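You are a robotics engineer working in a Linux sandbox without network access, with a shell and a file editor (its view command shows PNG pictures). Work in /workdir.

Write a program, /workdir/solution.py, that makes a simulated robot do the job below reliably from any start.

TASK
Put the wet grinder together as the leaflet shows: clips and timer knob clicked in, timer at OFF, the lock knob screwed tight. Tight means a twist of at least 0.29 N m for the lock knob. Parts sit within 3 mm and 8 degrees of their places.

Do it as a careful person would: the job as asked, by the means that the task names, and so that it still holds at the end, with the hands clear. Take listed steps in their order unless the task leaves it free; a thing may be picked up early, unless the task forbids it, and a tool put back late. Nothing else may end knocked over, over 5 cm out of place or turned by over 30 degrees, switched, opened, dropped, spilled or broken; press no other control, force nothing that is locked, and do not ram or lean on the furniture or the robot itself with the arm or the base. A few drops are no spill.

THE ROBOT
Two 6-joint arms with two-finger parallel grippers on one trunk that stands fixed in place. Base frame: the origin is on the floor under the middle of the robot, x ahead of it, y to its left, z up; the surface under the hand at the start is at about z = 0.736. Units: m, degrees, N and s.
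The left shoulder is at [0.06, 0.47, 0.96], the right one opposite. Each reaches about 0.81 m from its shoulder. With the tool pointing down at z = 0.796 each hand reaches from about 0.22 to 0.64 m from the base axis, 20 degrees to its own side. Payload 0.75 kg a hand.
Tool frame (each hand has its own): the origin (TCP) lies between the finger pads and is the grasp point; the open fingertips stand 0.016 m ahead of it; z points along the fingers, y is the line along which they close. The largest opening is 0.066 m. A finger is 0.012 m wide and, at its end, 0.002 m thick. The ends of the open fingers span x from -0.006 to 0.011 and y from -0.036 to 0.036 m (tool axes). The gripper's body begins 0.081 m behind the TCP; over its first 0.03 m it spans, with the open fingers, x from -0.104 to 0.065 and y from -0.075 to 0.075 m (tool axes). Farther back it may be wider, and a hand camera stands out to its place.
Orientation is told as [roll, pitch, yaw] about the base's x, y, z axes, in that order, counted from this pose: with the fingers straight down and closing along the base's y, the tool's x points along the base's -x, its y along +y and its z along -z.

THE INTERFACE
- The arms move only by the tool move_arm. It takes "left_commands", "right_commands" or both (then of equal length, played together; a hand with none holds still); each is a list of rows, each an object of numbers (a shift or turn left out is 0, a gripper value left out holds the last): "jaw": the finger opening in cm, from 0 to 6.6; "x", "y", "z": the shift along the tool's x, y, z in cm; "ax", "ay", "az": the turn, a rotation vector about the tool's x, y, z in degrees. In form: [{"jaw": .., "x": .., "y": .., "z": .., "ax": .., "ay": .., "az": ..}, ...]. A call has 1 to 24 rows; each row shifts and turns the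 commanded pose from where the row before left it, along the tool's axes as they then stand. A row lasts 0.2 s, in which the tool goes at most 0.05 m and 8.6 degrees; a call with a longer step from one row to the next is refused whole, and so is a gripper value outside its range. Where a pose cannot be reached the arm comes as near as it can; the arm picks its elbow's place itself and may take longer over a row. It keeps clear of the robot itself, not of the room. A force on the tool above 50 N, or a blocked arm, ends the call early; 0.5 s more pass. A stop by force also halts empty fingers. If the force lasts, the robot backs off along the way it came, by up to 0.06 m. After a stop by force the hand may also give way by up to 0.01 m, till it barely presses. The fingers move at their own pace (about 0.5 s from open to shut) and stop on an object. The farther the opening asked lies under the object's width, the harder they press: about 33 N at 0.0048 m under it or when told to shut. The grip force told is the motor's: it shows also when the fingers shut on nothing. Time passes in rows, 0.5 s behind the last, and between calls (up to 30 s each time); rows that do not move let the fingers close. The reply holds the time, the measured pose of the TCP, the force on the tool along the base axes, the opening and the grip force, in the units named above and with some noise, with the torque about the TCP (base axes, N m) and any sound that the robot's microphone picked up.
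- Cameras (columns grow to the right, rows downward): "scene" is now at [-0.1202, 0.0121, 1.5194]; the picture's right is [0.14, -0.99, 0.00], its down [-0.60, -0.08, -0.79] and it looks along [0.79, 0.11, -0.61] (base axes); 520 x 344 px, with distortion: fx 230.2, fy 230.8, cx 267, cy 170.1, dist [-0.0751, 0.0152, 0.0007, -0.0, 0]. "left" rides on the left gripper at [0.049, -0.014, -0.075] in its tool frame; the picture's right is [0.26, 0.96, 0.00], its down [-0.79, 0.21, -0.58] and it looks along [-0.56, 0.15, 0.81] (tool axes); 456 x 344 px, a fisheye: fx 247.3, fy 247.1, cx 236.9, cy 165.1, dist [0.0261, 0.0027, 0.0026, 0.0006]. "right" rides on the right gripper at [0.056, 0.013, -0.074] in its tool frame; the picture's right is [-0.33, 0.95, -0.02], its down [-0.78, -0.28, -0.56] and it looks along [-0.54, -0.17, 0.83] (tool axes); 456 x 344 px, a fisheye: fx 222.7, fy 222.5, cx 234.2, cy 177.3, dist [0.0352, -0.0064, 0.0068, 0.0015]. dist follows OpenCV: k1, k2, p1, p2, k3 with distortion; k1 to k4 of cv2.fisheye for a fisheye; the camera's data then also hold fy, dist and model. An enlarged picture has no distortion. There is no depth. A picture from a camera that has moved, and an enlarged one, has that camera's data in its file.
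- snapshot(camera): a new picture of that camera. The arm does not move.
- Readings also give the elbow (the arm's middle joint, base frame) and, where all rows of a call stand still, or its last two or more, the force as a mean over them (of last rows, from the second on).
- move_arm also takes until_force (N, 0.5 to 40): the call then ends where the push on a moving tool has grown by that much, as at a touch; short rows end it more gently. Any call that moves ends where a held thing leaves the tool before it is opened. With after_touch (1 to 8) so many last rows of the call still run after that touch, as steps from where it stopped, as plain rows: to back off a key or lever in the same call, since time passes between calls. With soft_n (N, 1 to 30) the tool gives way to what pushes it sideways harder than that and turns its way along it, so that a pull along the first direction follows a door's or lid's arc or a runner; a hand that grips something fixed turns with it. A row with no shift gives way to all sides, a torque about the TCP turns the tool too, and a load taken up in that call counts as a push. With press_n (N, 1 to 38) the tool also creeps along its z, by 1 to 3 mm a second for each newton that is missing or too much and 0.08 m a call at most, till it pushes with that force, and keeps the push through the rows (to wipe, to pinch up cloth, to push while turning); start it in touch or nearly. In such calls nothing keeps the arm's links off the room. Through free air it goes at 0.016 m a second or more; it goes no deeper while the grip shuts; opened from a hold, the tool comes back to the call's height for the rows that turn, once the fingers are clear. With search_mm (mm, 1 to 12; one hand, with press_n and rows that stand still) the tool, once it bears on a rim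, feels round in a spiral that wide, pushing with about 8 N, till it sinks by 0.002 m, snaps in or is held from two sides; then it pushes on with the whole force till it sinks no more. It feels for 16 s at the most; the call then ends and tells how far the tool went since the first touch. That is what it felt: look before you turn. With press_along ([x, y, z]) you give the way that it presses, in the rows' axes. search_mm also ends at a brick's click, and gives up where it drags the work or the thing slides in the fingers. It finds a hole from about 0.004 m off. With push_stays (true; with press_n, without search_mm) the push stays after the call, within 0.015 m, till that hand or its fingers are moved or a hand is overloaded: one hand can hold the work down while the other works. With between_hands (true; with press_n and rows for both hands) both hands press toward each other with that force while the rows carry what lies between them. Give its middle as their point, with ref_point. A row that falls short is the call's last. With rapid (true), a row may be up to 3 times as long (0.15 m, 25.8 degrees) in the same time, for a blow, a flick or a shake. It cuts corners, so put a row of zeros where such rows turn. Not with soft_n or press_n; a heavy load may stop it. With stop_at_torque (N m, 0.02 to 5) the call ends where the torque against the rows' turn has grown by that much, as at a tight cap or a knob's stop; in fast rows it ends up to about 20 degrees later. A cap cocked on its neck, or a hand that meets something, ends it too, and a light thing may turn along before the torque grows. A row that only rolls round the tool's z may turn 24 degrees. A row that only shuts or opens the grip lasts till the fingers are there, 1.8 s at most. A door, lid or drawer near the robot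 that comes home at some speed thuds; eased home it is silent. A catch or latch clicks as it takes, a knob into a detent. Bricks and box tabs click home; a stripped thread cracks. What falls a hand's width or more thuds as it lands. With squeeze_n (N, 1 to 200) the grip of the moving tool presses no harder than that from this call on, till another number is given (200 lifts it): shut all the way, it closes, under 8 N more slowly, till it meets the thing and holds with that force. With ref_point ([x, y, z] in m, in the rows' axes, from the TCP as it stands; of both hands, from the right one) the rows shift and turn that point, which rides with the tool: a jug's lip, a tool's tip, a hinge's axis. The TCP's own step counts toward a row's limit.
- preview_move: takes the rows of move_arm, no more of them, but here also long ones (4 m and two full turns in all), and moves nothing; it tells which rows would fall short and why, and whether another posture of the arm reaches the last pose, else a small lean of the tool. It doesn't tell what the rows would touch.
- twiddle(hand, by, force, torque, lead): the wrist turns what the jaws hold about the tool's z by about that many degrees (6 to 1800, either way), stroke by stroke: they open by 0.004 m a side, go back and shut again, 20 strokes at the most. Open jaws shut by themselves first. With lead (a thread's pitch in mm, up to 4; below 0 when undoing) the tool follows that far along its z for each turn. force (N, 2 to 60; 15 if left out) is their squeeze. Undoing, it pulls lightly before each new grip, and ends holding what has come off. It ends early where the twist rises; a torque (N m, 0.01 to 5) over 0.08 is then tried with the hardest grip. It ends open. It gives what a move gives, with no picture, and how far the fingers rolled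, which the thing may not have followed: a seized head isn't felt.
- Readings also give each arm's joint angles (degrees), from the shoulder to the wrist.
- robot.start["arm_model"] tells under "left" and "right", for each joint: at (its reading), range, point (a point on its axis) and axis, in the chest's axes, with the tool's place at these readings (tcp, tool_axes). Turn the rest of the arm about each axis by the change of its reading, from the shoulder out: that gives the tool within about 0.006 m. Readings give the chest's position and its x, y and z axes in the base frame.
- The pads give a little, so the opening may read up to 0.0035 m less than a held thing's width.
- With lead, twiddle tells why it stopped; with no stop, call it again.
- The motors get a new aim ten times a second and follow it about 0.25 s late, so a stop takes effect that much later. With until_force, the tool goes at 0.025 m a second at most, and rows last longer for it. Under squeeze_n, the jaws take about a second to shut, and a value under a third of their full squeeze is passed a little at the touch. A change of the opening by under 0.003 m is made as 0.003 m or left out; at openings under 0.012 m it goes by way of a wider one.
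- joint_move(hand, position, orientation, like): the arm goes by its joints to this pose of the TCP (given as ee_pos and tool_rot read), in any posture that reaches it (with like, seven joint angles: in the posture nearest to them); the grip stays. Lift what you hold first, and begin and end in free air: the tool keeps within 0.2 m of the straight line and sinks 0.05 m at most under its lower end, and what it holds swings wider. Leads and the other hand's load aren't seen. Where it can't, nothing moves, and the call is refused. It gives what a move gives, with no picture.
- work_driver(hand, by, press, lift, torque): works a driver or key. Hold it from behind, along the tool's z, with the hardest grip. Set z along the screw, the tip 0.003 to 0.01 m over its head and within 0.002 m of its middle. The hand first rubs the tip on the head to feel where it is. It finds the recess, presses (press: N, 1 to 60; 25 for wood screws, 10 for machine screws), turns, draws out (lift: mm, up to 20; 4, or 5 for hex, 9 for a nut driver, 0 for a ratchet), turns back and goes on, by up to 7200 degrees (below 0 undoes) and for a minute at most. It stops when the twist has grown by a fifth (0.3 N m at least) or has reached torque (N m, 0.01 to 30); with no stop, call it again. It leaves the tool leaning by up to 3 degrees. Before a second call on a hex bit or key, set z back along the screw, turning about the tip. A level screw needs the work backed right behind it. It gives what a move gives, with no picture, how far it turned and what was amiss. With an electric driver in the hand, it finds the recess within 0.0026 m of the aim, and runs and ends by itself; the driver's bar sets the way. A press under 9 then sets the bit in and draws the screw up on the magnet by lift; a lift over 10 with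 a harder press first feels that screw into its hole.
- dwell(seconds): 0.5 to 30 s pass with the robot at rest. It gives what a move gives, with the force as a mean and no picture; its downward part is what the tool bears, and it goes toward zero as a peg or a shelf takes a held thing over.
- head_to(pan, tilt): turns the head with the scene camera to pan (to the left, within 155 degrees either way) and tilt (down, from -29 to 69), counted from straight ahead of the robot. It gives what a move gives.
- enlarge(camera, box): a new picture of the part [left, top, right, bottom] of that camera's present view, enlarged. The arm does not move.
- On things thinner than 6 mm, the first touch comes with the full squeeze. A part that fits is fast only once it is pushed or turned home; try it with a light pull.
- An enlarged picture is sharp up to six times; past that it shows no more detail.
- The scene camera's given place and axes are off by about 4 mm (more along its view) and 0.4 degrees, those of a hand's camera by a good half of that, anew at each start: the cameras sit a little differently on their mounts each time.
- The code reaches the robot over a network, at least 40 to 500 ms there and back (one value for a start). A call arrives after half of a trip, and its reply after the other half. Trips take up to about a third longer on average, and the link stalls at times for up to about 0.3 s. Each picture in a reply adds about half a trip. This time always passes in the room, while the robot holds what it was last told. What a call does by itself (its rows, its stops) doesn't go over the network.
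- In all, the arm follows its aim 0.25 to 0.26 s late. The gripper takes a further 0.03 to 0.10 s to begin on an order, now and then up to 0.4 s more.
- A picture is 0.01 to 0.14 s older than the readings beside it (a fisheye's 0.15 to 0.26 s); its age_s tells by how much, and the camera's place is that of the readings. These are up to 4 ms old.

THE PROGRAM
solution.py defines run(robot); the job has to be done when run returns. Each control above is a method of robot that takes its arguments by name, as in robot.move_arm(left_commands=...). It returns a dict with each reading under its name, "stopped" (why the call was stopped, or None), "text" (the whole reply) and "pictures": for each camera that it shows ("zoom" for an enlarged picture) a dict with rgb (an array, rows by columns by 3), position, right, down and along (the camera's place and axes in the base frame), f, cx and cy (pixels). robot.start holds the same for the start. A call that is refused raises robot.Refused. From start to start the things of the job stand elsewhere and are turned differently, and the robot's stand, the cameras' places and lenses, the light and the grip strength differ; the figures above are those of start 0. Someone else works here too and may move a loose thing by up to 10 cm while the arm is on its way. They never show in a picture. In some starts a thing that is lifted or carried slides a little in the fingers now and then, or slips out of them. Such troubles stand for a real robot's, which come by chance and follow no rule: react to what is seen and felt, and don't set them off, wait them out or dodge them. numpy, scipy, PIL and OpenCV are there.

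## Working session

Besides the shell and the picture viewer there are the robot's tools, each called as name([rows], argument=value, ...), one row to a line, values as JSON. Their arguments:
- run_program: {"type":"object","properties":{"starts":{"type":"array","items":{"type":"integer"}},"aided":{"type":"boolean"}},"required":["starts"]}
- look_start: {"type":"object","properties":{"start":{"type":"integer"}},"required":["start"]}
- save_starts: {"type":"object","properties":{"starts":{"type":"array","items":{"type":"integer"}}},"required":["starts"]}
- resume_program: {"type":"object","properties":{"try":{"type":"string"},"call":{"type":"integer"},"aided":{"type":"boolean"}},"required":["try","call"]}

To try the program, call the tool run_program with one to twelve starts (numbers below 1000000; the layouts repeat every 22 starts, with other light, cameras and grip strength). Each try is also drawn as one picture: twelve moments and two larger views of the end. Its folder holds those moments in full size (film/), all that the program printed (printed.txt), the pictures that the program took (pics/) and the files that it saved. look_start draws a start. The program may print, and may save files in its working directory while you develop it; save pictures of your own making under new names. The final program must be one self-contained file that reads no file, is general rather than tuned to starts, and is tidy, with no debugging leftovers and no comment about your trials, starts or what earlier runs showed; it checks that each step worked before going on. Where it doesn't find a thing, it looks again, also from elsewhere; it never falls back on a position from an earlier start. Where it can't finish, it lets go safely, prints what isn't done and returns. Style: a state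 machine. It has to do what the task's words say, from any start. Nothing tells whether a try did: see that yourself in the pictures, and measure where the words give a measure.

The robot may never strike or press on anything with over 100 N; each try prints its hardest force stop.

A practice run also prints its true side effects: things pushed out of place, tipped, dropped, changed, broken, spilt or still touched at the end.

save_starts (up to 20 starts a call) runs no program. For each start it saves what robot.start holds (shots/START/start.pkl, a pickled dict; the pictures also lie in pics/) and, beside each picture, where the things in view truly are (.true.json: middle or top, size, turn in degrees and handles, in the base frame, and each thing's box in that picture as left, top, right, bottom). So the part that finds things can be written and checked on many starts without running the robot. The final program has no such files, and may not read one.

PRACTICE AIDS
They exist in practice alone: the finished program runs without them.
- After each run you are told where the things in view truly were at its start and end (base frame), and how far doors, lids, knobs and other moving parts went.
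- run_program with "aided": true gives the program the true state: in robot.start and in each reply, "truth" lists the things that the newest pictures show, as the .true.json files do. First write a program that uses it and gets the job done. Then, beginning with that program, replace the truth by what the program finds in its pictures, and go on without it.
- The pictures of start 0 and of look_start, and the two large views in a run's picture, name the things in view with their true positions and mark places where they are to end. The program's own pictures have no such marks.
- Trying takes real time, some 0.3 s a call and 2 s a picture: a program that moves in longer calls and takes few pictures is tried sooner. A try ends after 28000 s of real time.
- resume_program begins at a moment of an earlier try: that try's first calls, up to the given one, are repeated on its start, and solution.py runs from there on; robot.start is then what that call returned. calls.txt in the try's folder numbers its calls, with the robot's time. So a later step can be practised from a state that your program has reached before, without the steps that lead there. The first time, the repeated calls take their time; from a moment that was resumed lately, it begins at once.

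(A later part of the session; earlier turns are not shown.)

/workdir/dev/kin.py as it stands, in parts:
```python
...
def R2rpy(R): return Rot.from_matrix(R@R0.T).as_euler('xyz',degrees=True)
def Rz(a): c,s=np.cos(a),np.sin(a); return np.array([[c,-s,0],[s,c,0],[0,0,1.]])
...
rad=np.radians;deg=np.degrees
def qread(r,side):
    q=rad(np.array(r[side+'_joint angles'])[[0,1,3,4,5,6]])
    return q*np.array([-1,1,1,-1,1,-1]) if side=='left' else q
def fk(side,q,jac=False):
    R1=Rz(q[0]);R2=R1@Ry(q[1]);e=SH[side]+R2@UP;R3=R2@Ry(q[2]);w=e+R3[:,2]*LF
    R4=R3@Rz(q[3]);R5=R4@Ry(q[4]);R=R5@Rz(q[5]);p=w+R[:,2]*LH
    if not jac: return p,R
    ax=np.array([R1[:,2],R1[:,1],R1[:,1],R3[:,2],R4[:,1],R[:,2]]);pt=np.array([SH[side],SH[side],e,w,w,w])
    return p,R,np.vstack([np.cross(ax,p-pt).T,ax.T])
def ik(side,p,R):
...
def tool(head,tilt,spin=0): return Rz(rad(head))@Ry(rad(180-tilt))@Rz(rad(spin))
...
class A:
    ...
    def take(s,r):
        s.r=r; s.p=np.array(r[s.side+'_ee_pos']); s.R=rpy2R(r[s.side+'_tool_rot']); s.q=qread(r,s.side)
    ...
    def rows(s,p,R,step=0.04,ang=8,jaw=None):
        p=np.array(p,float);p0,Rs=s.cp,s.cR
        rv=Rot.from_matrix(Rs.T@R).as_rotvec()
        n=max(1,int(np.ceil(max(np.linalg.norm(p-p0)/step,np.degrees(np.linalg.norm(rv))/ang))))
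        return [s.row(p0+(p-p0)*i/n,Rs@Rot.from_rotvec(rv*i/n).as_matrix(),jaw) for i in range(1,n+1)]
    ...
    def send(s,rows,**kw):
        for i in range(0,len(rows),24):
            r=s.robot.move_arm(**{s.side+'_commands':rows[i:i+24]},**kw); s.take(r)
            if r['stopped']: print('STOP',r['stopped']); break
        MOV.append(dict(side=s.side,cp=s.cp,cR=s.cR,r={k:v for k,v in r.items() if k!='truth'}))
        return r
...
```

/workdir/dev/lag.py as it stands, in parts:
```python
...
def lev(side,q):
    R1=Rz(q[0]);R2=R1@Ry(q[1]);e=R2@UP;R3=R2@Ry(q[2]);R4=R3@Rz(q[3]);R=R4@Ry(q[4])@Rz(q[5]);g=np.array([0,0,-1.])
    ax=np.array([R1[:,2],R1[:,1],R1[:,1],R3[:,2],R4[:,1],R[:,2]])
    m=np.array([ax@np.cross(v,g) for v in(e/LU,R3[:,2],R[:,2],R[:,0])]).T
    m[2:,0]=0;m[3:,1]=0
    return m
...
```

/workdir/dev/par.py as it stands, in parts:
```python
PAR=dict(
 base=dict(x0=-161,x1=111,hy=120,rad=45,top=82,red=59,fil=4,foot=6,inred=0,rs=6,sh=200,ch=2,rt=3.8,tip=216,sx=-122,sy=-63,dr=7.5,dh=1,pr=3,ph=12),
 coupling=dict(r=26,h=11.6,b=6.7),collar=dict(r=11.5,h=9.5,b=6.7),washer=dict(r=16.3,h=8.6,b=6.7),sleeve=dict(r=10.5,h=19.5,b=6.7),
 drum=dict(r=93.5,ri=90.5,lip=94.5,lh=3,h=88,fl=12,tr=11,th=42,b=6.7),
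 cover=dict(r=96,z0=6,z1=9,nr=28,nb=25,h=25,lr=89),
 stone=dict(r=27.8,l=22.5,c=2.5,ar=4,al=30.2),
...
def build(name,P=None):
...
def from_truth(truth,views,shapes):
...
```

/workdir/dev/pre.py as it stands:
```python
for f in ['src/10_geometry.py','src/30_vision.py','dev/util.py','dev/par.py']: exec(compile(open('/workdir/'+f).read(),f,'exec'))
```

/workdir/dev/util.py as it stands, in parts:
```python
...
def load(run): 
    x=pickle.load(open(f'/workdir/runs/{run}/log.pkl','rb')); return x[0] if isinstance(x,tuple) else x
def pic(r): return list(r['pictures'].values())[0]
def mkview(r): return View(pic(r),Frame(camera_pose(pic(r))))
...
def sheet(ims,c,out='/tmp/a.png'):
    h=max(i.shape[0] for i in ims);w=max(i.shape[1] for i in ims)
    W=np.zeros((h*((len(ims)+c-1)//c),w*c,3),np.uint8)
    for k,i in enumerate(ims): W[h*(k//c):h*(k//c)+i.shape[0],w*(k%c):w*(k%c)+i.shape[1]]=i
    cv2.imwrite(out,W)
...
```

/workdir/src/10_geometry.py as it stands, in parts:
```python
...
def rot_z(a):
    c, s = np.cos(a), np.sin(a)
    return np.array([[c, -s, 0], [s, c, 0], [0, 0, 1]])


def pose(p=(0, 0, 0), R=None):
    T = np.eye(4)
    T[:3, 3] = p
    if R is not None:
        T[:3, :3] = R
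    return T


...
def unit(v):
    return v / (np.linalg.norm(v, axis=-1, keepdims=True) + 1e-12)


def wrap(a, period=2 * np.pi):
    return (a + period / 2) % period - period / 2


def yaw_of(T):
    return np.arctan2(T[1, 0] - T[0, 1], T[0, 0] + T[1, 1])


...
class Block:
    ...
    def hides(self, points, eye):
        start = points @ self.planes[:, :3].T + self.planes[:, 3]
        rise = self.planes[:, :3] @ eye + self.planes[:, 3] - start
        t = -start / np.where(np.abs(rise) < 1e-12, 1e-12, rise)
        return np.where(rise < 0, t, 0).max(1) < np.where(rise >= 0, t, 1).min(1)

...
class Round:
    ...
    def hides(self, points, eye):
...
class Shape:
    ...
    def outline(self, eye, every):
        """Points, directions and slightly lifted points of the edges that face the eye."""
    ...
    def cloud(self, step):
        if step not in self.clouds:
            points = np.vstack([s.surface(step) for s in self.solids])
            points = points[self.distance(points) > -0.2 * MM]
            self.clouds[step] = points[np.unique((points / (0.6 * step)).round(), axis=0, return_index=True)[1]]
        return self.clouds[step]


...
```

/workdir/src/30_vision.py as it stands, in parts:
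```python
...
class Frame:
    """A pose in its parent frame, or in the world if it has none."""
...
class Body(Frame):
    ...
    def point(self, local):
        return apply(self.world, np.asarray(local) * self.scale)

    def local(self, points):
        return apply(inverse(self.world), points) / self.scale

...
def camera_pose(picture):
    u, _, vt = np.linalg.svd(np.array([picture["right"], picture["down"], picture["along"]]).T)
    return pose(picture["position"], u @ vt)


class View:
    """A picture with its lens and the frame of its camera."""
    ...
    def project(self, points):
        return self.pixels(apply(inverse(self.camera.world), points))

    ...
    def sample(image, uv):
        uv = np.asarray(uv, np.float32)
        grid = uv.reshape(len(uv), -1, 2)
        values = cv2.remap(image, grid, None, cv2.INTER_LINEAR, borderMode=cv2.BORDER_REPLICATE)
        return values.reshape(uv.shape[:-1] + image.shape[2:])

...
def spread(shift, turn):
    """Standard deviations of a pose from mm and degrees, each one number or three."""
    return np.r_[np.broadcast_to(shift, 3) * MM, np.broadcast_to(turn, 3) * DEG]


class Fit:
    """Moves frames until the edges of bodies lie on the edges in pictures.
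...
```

```bash
cd /workdir && cat > dev/lag2.py <<'E'
exec(open('dev/lag.py').read().split('for run in')[0])
for run in['011_start6','006_start0','007_start0','009_start1']:
    x=pickle.load(open(f'runs/{run}/log.pkl','rb'))
    for side in('right','left'):
        M=[m for m in x[1] if m['side']==side];D=[]
        for a,b in zip(M,M[1:]):
            qc=ik(side,b['cp'],b['cR']);q=qread(b['r'],side);q0=qread(a['r'],side)
            if b['r']['stopped']: break
            if qc is None: continue
            p,R,J=fk(side,q,True);F=np.array(b['r'][side+'_contact_force'])
            D.append((deg(q-qc),deg(q-q0),lev(side,q),J.T@np.r_[F,np.cross(-R[:,2]*LH,F)],J.T@np.r_[0,0,0,b['r'][side+'_moment']]))
        if len(D)<15: continue
        E,V,Lv,TQ,MQ=[np.array(z) for z in zip(*D)];print(run,side,len(D))
        tau=Lv@np.array([6.1,3.7,.7,-.08])
        for j in range(3):
            X=np.c_[E[:,[0,1,2,4]],E[:,j]*0+1,tau[:,j]];c=np.linalg.solve(X.T@X+1e-1*np.eye(6),X.T@TQ[:,j]);r=TQ[:,j]-X@c
            k=np.abs(V[:,j])>.15;s=np.sign(V[k,j])
            print('  q',j+1,c,'rms %.3f of %.3f'%(r.std(),TQ[:,j].std()),'| tq lo/hi %.2f %.2f  e lo/hi %.2f %.2f'%(TQ[k,j][s>0].mean(),TQ[k,j][s<0].mean(),E[k,j][s>0].mean(),E[k,j][s<0].mean()))
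E
python dev/lag2.py 2>/dev/null; grep -v '^left_\|^chest\|^head\|joints allow\|^time' runs/012_start6/printed.txt | grep -A14 '^touch' | cut -c1-300
```

```text
011_start6 right 126
  q 1 [ 0.2   0.01  0.    0.   -0.    0.  ] rms 0.275 of 0.280 | tq lo/hi -0.21 0.20  e lo/hi -0.12 0.06
  q 2 [-0.2   2.02  0.48 -0.39  2.09 -0.41] rms 0.667 of 2.368 | tq lo/hi -1.89 2.91  e lo/hi -0.89 1.16
  q 3 [ 0.02  0.35  1.93  0.02 -1.41  0.21] rms 1.192 of 1.665 | tq lo/hi -1.47 1.71  e lo/hi -0.04 0.97
011_start6 left 62
  q 1 [ 0.2  -0.06 -0.1  -0.    0.    0.  ] rms 0.310 of 0.322 | tq lo/hi -0.21 0.19  e lo/hi -0.00 0.15
  q 2 [-0.41  2.08  0.78  0.06  2.33 -0.42] rms 0.615 of 2.154 | tq lo/hi -1.67 2.65  e lo/hi -0.63 1.25
  q 3 [ 0.3  -0.04  1.4   0.59 -4.51  1.14] rms 1.171 of 1.616 | tq lo/hi -1.51 1.50  e lo/hi -0.74 0.32
006_start0 right 60
  q 1 [ 0.46  0.04  0.14  0.35 -0.33  0.  ] rms 0.261 of 0.335 | tq lo/hi -0.26 0.17  e lo/hi 0.06 0.27
  q 2 [-0.4   2.19  0.21 -1.06  3.74 -0.53] rms 0.358 of 1.506 | tq lo/hi -1.60 2.00  e lo/hi -0.57 0.73
  q 3 [-1.06  0.1   1.51  2.03 -0.8  -0.07] rms 0.601 of 1.139 | tq lo/hi -1.04 1.54  e lo/hi 0.03 0.81
007_start0 right 47
  q 1 [ 0.77 -0.1   0.16  0.12 -0.14  0.  ] rms 0.325 of 0.390 | tq lo/hi nan 0.16  e lo/hi nan 0.31
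  q 2 [-0.44  2.25  1.06  0.41  0.14 -0.25] rms 0.364 of 1.590 | tq lo/hi -1.28 -0.06  e lo/hi 0.30 0.65
  q 3 [ 4.61  1.11  2.06 -0.47  0.12 -0.39] rms 0.986 of 1.801 | tq lo/hi -1.98 2.27  e lo/hi -0.42 0.53
009_start1 right 172
  q 1 [ 0.21 -0.04 -0.58 -0.34  0.4   0.  ] rms 0.250 of 0.330 | tq lo/hi -0.24 0.25  e lo/hi 0.16 0.28
  q 2 [-0.58  2.48  0.21 -0.7  -0.03 -0.1 ] rms 0.303 of 2.290 | tq lo/hi -1.58 3.08  e lo/hi -0.37 1.82
  q 3 [-3.52 -0.29  2.73  1.77 -0.53 -0.02] rms 0.800 of 1.862 | tq lo/hi -1.87 2.34  e lo/hi -0.00 1.00
touch t 98.7 [-0.1  -0.14 -0.23 -0.2   0.47  0.1 ] [ 0.8 -1.1  1.7] [-0.2 -0.1 -0.2] [7.1, 6.3, 14.1]
right_ee_pos: [0.4198, -0.0371, 0.8427]
right_tool_rot: [-0.2, -15.0, 50.3]
right_contact_force: [4.7, 5.0, 14.6]
right_mean force: [6.06, 5.98, 14.92]
right_moment: [-0.3, 0.25, 0.05]
right_gripper_width: 0.0
right_grip_force: 24.6
right_joint angles: [50.3, 39.2, 0.0, 74.2, -0.2, 51.6, 0.1]
right_elbow: [0.211, -0.289, 1.1548]
press t 101.9 [-0.1  -0.24  0.07 -0.2   0.17  0.1 ] [ 0.8 -1.1  1.7] [-0.1 -0.1 -0.2] [4.7, 5.0, 14.6]
after t 103.7 [-0.1  -0.24  0.07 -0.2   0.17  0.1 ] [ 0.8 -1.1  1.7] [-0.1 -0.1 -0.2] [4.7, 6.3, 14.0]
every row is in reach
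right_ee_pos: [0.4288, -0.0259, 0.8428]
right_tool_rot: [-0.1, -19.5, 50.3]
```

```bash
cd /workdir
cat > dev/e10.py <<'E'
def tau2(q):
    return 6.1*np.sin(q[1]+BE)+3.7*np.sin(q[1]+q[2])+.2
def lag(q,d):
    t=tau2(q)
    return rad(np.array([0,-.95+.22*t,.45,0,.35,0])-d*np.array([.1,.7+.06*t,.5,.15,.25,.15]))
def run(robot):
    L=A(robot,'left');R=A(robot,'right');L.verbose=R.verbose=False
    def jm(a,p,O,**kw):
        r=robot.joint_move(hand=a.side,position=[float(x) for x in p],orientation=[float(x) for x in R2rpy(O)],**kw);a.take(r);a.cp=np.array(p,float);a.cR=O;return r
    jm(L,[0.25,0.47,1.08],tool(0,0));jm(R,[0.40,-0.15,1.0],tool(40,20))
    rng=np.random.default_rng(0);bias={1:np.zeros(6),-1:np.zeros(6)};D=[]
    def slide(p,O,n,tag,still=0,gain=.5):
        q0=ik('right',R.p,R.R);q1=ik('right',p,O);d=np.sign(q1-q0)*(abs(q1-q0)>rad([.03,.08,.08,.15,.1,.2]))
        b=np.where(d>0,bias[1],np.where(d<0,bias[-1],(bias[1]+bias[-1])/2));rows=[]
        for i in range(1,n+1):
            q=q0+(q1-q0)*i/n;rows+=R.rows(*fk('right',q-lag(q,d)-b))
        R.send(rows+[{'z':0}]*still);q=ik('right',R.p,R.R)
        for s in(1,-1): bias[s]+=gain*(q-q1)*np.where(d==s,1,np.where(d==-s,.4,.3))
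        D.append(dict(tag=tag,err=R.p-p,rot=Rot.from_matrix(R.R@O.T).as_rotvec(),q=q,q0=q0,q1=q1,d=d,qc=ik('right',R.cp,R.cR),F=R.r['right_contact_force']))
    for k in range(24):
        p=np.array([.42,-.05,.96])+rng.uniform(-1,1,3)*[.02,.02,.03]-[0,.06,0];O=tool(48+rng.uniform(-20,20),rng.uniform(10,30));st=0 if k%2 else 3
        slide(p+[0,0,.03],O,8,'far',st,.2);slide(p,O,5,'near',st,.3)
        for i in range(4): slide(p,O,1,'fix%d'%i,st)
        for i in range(1,3): slide(p-[0,0,.012*i],O,3 if k%4<2 else 10,'down%d'%i,st)
    pickle.dump(D,open('D.pkl','wb'))
E
cat dev/kin.py dev/e10.py > solution.py
```

```text
(no output)
```

run_program(starts=[6], aided=true)

```text
start 6: the program ran to its end; ended at 357 s after 194 calls; force stops 0; side effects: none; picture: runs/013_start6/film.png
truly, at the start (base frame, m): grinder motor base middle [0.469, 0.034, 0.851], turned -97.0 degrees; drive coupling middle [0.359, -0.156, 0.76], turned -79.0 degrees; grinder drum middle [0.37, 0.333, 0.797], turned -3.0 degrees; seal collar middle [0.354, -0.204, 0.759], turned -84.0 degrees; roller cradle middle [0.626, -0.222, 0.786], turned 87.0 degrees; roller stone middle [0.517, -0.18, 0.781], turned 85.0 degrees; batter wiper middle [0.591, -0.354, 0.775], turned -31.0 degrees; roller stone middle [0.512, -0.263, 0.782], turned 73.0 degrees; batter wiper middle [0.514, -0.352, 0.775], turned -151.0 degrees; pressure sleeve middle [0.52, 0.407, 0.763], turned -145.0 degrees; thrust washer middle [0.353, -0.278, 0.759], turned -29.0 degrees; drum cover middle [0.617, 0.299, 0.765], turned 138.0 degrees; axle clip middle [0.437, -0.161, 0.759], turned -45.0 degrees; axle clip middle [0.442, -0.289, 0.759], turned -41.0 degrees; lock knob middle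 [0.344, -0.393, 0.768], turned -172.0 degrees; timer knob middle [0.414, -0.326, 0.766], turned -5.0 degrees
truly, at the end (base frame, m): grinder motor base middle [0.469, 0.034, 0.851], turned -97.0 degrees; drive coupling middle [0.359, -0.156, 0.76], turned -79.0 degrees; grinder drum middle [0.37, 0.333, 0.797], turned -3.0 degrees; seal collar middle [0.354, -0.204, 0.759], turned -84.0 degrees; roller cradle middle [0.626, -0.222, 0.786], turned 87.0 degrees; roller stone middle [0.517, -0.18, 0.781], turned 85.0 degrees; batter wiper middle [0.591, -0.354, 0.775], turned -31.0 degrees; roller stone middle [0.512, -0.263, 0.782], turned 73.0 degrees; batter wiper middle [0.514, -0.352, 0.775], turned -151.0 degrees; pressure sleeve middle [0.52, 0.407, 0.763], turned -145.0 degrees; thrust washer middle [0.353, -0.278, 0.759], turned -29.0 degrees; drum cover middle [0.617, 0.299, 0.765], turned 138.0 degrees; axle clip middle [0.437, -0.161, 0.759], turned -45.0 degrees; axle clip middle [0.442, -0.289, 0.759], turned -41.0 degrees; lock knob middle [0.344, -0.393, 0.768], turned -172.0 degrees; timer knob middle [0.414, -0.326, 0.766], turned -5.0 degrees
```

```bash
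cd /workdir; cat > /tmp/t4.py <<'E'
import sys;sys.path.insert(0,'dev')
from kin import *
import glob
np.set_printoptions(suppress=True,linewidth=200,precision=2)
D=pickle.load(open(sorted(glob.glob('runs/*/D.pkl'))[-1],'rb'))
for d in D: d['e']=Rz(d['q'][0]).T@d['err']*1e3
for tag in dict.fromkeys(d['tag'] for d in D):
    X=[d for d in D if d['tag']==tag];E=np.array([d['e'] for d in X]);Rr=deg([d['rot'] for d in X]);r=lambda x:np.sqrt((x**2).mean(0))
    print(tag,'mean',E.mean(0),'rms still',r(E[::2]),'nostill',r(E[1::2]),'fast',r(np.r_[E[::4],E[1::4]]),'slow',r(np.r_[E[2::4],E[3::4]]),'rot',r(Rr))
for d in D[80:112]: print(d['tag'],d['e'].round(1),d['d'].astype(int),deg(d['q1']-d['q0']).round(1),deg(d['q']-d['q1']).round(1),deg(d['q']-d['qc']).round(1))
E
python /tmp/t4.py
```

```text
far mean [0.31 0.12 0.27] rms still [0.87 0.55 1.7 ] nostill [0.93 0.9  1.67] fast [0.99 0.79 1.55] slow [0.8  0.7  1.81] rot [0.19 0.19 0.21]
near mean [-0.05  0.18 -0.01] rms still [0.68 0.66 1.95] nostill [0.59 0.67 0.78] fast [0.48 0.55 1.92] slow [0.76 0.77 0.86] rot [0.18 0.17 0.18]
fix0 mean [ 0.09  0.1  -0.41] rms still [0.57 0.8  1.43] nostill [0.64 0.37 1.06] fast [0.49 0.49 1.52] slow [0.7  0.74 0.92] rot [0.15 0.13 0.13]
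fix1 mean [ 0.22 -0.03  0.2 ] rms still [0.68 0.53 1.37] nostill [0.48 0.55 1.28] fast [0.64 0.62 1.46] slow [0.52 0.46 1.19] rot [0.15 0.17 0.17]
fix2 mean [ 0.05 -0.05  0.08] rms still [0.56 0.42 0.85] nostill [0.8  0.6  1.57] fast [0.62 0.46 1.1 ] slow [0.75 0.57 1.41] rot [0.15 0.14 0.15]
fix3 mean [0.04 0.17 0.05] rms still [0.66 0.41 0.9 ] nostill [0.87 0.36 0.92] fast [0.87 0.4  0.67] slow [0.67 0.37 1.09] rot [0.17 0.16 0.12]
down1 mean [-0.11 -0.17 -0.54] rms still [0.72 0.63 1.  ] nostill [0.68 0.6  1.42] fast [0.5  0.54 1.19] slow [0.85 0.68 1.27] rot [0.14 0.21 0.19]
down2 mean [-0.09 -0.18  0.04] rms still [0.78 0.54 0.98] nostill [0.58 0.55 0.68] fast [0.54 0.57 0.96] slow [0.81 0.52 0.72] rot [0.12 0.17 0.15]
far [-0.7 -0.5 -1.2] [-1  1 -1  1  1 -1] [ -0.3   2.1 -19.2   4.3  26.5  -3.1] [-0.1 -0.3  0.7 -0.  -0.6 -0.1] [ 0.1 -0.2  1.7 -0.  -0.9 -0. ]
near [ 1.1 -0.1  0.2] [ 1  1  1  0 -1  1] [ 0.1  1.   4.1 -0.1 -4.8  0.5] [-0.   0.2 -0.4  0.1  0.2 -0.2] [-0.1  0.3 -0.1  0.1  0.3 -0.1]
fix0 [ 0.2 -0.3 -1.6] [ 0 -1  1  0 -1  1] [ 0.  -0.2  0.4 -0.1 -0.2  0.2] [-0.1  0.2  0.   0.1 -0.1 -0.3] [-0.1  2.7  0.2  0.1  0.1 -0.2]
fix1 [-0.1 -0.3 -0.8] [ 1 -1  0  0  0  1] [ 0.1 -0.2 -0.  -0.1  0.1  0.3] [-0.1  0.1 -0.1  0.1  0.2 -0.3] [-0.2  2.7  0.5  0.1 -0.  -0.3]
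fix2 [-0.  -0.1  0.3] [ 1 -1  1  0 -1  1] [ 0.1 -0.1  0.1 -0.1 -0.2  0.3] [-0.   0.  -0.2  0.1  0.2 -0.2] [-0.2  2.7 -0.   0.1  0.4 -0.4]
fix3 [-0.3  0.6 -2.4] [ 1  0  1  0 -1  1] [ 0.  -0.   0.2 -0.1 -0.2  0.2] [ 0.1  0.   0.4 -0.1 -0.4  0.3] [-0.   1.5  0.4 -0.  -0.1 -0. ]
down1 [-0.2 -1.4 -0.8] [-1  1  1  0 -1  0] [-0.1  0.4  1.3 -0.  -1.7 -0.1] [-0.2 -0.1  0.3 -0.  -0.3  0. ] [-0.1  0.1  0.5 -0.  -0.2 -0.1]
down2 [ 0.7 -0.1  1.1] [ 1  1  1  0 -1  0] [ 0.2  0.6  1.3 -0.1 -1.8  0.2] [ 0.  -0.  -0.2 -0.1  0.   0.2] [-0.1  0.1  0.2 -0.1 -0.   0.1]
far [ 0.7 -0.7  3.1] [ 1 -1 -1  1  1 -1] [ 1.8 -0.4 -9.7  3.  15.4 -6.7] [-0.1 -0.1 -0.4  0.   0.3  0.2] [-0.2  2.6  0.7  0.1 -0.3  0.2]
near [0.4 0.8 0.4] [ 1  1  1  0 -1  0] [ 0.1  0.7  5.2 -0.1 -5.7 -0. ] [ 0.1  0.2 -0.4 -0.1  0.4  0.3] [ 0.   0.3 -0.1 -0.1  0.3  0.2]
fix0 [ 0.2  0.5 -0.7] [-1 -1  1  0 -1 -1] [-0.1 -0.2  0.4  0.1 -0.4 -0.3] [ 0.1  0.1 -0.  -0.1 -0.   0.2] [ 0.1  2.8  0.1 -0.1  0.1  0.2]
fix1 [-0.1 -0.4  2.2] [-1 -1  0  0  0  0] [-0.1 -0.1  0.   0.1  0.  -0.2] [-0.1 -0.2 -0.1  0.1  0.1  0. ] [ 0.   2.6  0.5  0.  -0.1  0. ]
fix2 [-1.9 -0.5 -2.9] [ 1  1  1  0 -1  0] [ 0.1  0.2  0.1 -0.1 -0.1 -0. ] [-0.  -0.2  0.8 -0.1 -0.5  0. ] [-0.1  0.   0.9 -0.1 -0.4  0.1]
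fix3 [-0.4  0.3  0.3] [ 0  1 -1  0  1  0] [ 0.   0.2 -0.8  0.1  0.5 -0. ] [ 0.1  0.  -0.1 -0.1  0.2  0.1] [ 0.   0.1  1.1 -0.1 -0.3  0.1]
down1 [1.1 0.5 1.6] [-1  1  1  0 -1  0] [-0.1  0.4  1.8  0.1 -2.3 -0. ] [ 0.1  0.  -0.4 -0.   0.2  0.1] [ 0.1  0.1  0.1 -0.1  0.1  0.1]
down2 [0.1 0.1 0.8] [-1  1  1  0 -1  0] [-0.1  0.4  1.9  0.  -2.2 -0. ] [ 0.  -0.1  0.1 -0.  -0.1  0.1] [ 0.1  0.   0.4 -0.1 -0.1  0.1]
far [ 0.1 -0.1  0.9] [-1 -1  1  1 -1 -1] [ -3.2  -3.4   3.9   4.4  -5.3 -18.8] [ 0.1 -0.1 -0.1 -0.3  0.1  0.3] [ 0.2  2.5  0.3 -0.3  0.   0.5]
near [ 0.1 -0.5 -0. ] [-1  1  1  1 -1 -1] [-0.1  1.6  3.6  0.4 -5.2 -0.6] [ 0.   0.1 -0.1 -0.2  0.1  0.2] [ 0.1  0.1  0.2 -0.2  0.   0.4]
fix0 [-0.3 -0.6 -0.5] [ 0  0  1  1  0 -1] [-0.  -0.1  0.1  0.2 -0.1 -0.2] [-0.   0.1 -0.  -0.2  0.1  0.2] [ 0.   1.4  0.3 -0.3 -0.1  0.5]
fix1 [ 0.7 -0.6  1.3] [ 0  0  0  1 -1  0] [ 0.  -0.1  0.   0.2 -0.1 -0.2] [-0.   0.1 -0.4 -0.2  0.4  0.2] [ 0.   1.4  0.3 -0.4  0.4  0.4]
fix2 [ 0.8 -0.4  1.4] [ 0 -1  1  1 -1 -1] [ 0.  -0.1  0.4  0.2 -0.4 -0.2] [-0.   0.1 -0.4 -0.   0.3  0.1] [-0.   2.6 -0.1 -0.3  0.5  0.5]
fix3 [ 1.3 -0.1  1.2] [ 1  0  1  0 -1  0] [ 0.  -0.1  0.4  0.  -0.3 -0.1] [ 0.   0.  -0.2 -0.1 -0.   0.2] [-0.   1.4 -0.2 -0.4  0.3  0.5]
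down1 [-0.3  0.2 -1.9] [ 0  1  1  1 -1 -1] [-0.   0.7  1.5  0.2 -2.  -0.3] [ 0.   0.2 -0.   0.   0.1 -0.3] [ 0.   0.3 -0.1 -0.3  0.4  0.2]
down2 [-0.7  0.4  1.1] [ 0  1  1  0 -1  0] [-0.   0.6  1.2  0.  -2.   0.2] [ 0.  -0.2  0.1  0.   0.1 -0.1] [ 0.1 -0.   0.1 -0.2  0.4  0.2]
far [-0.4  1.3  0.8] [ 1 -1 -1 -1  1  1] [  0.1  -0.2 -20.7  -2.9  24.7  10.1] [ 0.1 -0.2  0.2  0.1 -0.2 -0. ] [ 0.1  2.4  1.1 -0.1 -0.4  0.1]
near [ 0.2 -0.1 -0.2] [-1  1  1  0 -1  0] [-0.1  0.7  4.8 -0.1 -5.3  0. ] [-0.1  0.2 -0.3  0.1  0.3 -0.2] [ 0.1  0.3 -0.3 -0.1  0.6 -0. ]
fix0 [-0.2 -0.4 -1.8] [ 1 -1  1  0 -1  1] [ 0.1 -0.2  0.3 -0.1 -0.3  0.2] [-0.1  0.2  0.1  0.3 -0.  -0.3] [-0.2  2.8  0.   0.   0.4 -0.2]
fix1 [ 0.2 -0.7  2.4] [ 1 -1 -1 -1  0  1] [ 0.1 -0.2 -0.1 -0.3  0.   0.3] [-0.1 -0.3  0.   0.2 -0.2 -0.3] [-0.2  2.4  1.   0.  -0.1 -0.4]
fix2 [-0.3 -0.6  0.1] [ 1  1  0 -1  1  1] [ 0.1  0.3 -0.  -0.2  0.2  0.3] [-0.1 -0.1  0.1  0.1 -0.   0.2] [-0.3  0.1  0.5 -0.  -0.3 -0. ]
fix3 [-0.5 -0.4  0.1] [1 0 0 0 0 0] [ 0.1  0.1 -0.1 -0.1  0.  -0.2] [-0.1 -0.   0.   0.1  0.1 -0.1] [-0.3  1.3  0.5  0.   0.2 -0.1]
down1 [-0.3 -0.4 -1.1] [ 1  1  1  0 -1  0] [ 0.1  0.4  1.8 -0.1 -2.2  0.1] [-0.  -0.   0.2 -0.1 -0.2 -0.1] [-0.3  0.1  0.3 -0.2  0.2 -0. ]
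down2 [ 0.7 -0.2 -0.7] [ 0  1  1  0 -1  0] [ 0.   0.4  1.4  0.1 -1.9  0.1] [ 0.   0.2 -0.2 -0.1  0.1 -0.1] [-0.1  0.3 -0.1 -0.2  0.4 -0. ]
```

```bash
cd /workdir
mkdir -p dev/old && cp src/30_vision.py dev/old/30_vision.py && cp src/10_geometry.py dev/old/ && sed -i "s#'src/30_vision.py'#'dev/old/30_vision.py'#; s#'src/10_geometry.py'#'dev/old/10_geometry.py'#" dev/pre.py
cat > dev/col.py <<'E'
exec(open('/workdir/dev/pre.py').read())
shapes={n:build(n) for n in PAR};ims=[];S={}
for run in['003_start0','010_start7','010_start9','010_start11','011_start6']:
    if run.startswith('003'): continue
    L=load(run);SC=Frame(camera_pose(pic(L[0])));SV=[View(pic(r),SC) for r in L[1:5]];print([v.size for v in SV],[v.focus[0] for v in SV],pic(L[0])['f'],pic(L[0])['rgb'].shape,L[1]['box'])
    B=from_truth(L[0]['truth'],SV,shapes)
    for b in B:
        if b.name=='base': R=rot_z(wrap(yaw_of(b.T),np.pi/2));b.T=pose(b.middle-R@b.shape.middle*b.scale,R)
    Fit([(v,b) for v in SV for b in B],{SC:spread(4,.4)},B).run(15,10,6,4,3)
    ims+=[cv2.cvtColor(v.rgb.astype(np.uint8),cv2.COLOR_RGB2BGR) for v in [mkview(L[0])]+SV[2:]]
    for b in B:
        v=max(SV,key=lambda v:len(v.outline(b)[0]));p=b.shape.cloud(.002);e=b.local(v.camera.at);p=p[~b.shape.hides(p+unit(e-p)*.001,e)]
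        if b.name=='clip': p=p[p[:,2]>.013]
        c=np.log(v.sample(v.rgb,v.project(b.point(p)))+5);f=np.c_[c[:,0]-c[:,1],c[:,2]-c[:,1],np.exp(c.max(1))/100]
        S.setdefault(b.name,[]).append(np.percentile(f,[15,50,85],axis=0).T.ravel())
np.set_printoptions(precision=2)
for n in S: print(n);print(np.array(S[n]))
sheet(ims,3)
SZ={}
for k in range(12):
    T=json.load(open(f'shots/{k}/pics/000_scene.true.json'))['things'];s=[sum(t['size'])/.728 for t in T if 'base' in t['name']][0]
    for t in T: SZ.setdefault(t['name'],[]).append(np.array(t['size'])/s)
for n in SZ: print(n,np.mean(SZ[n],0)*1000)
E
python dev/col.py
```

```text
[array([520, 347]), array([520, 347]), array([520, 347]), array([520, 347])] [np.float64(1053.7), np.float64(1496.8), np.float64(1342.2), np.float64(826.5)] 213.2 (344, 520, 3) [np.float64(186.39441513090412), np.float64(122.0784510975401), np.float64(291.1017536382822), np.float64(191.18529451240965)]Traceback (most recent call last):
  File "/workdir/dev/col.py", line 14, in <module>
    c=np.log(v.sample(v.rgb,v.project(b.point(p)))+5);f=np.c_[c[:,0]-c[:,1],c[:,2]-c[:,1],np.exp(c.max(1))/100]
             ~~~~~~~~^^^^^^^^^^^^^^^^^^^^^^^^^^^^^
  File "dev/old/30_vision.py", line 104, in sample
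    values = cv2.remap(image, grid, None, cv2.INTER_LINEAR, borderMode=cv2.BORDER_REPLICATE)
cv2.error: OpenCV(4.12.0) /io/opencv/modules/imgproc/src/imgwarp.cpp:1713: error: (-215:Assertion failed) dst.cols < SHRT_MAX && dst.rows < SHRT_MAX && src.cols < SHRT_MAX && src.rows < SHRT_MAX in function 'remap'
```

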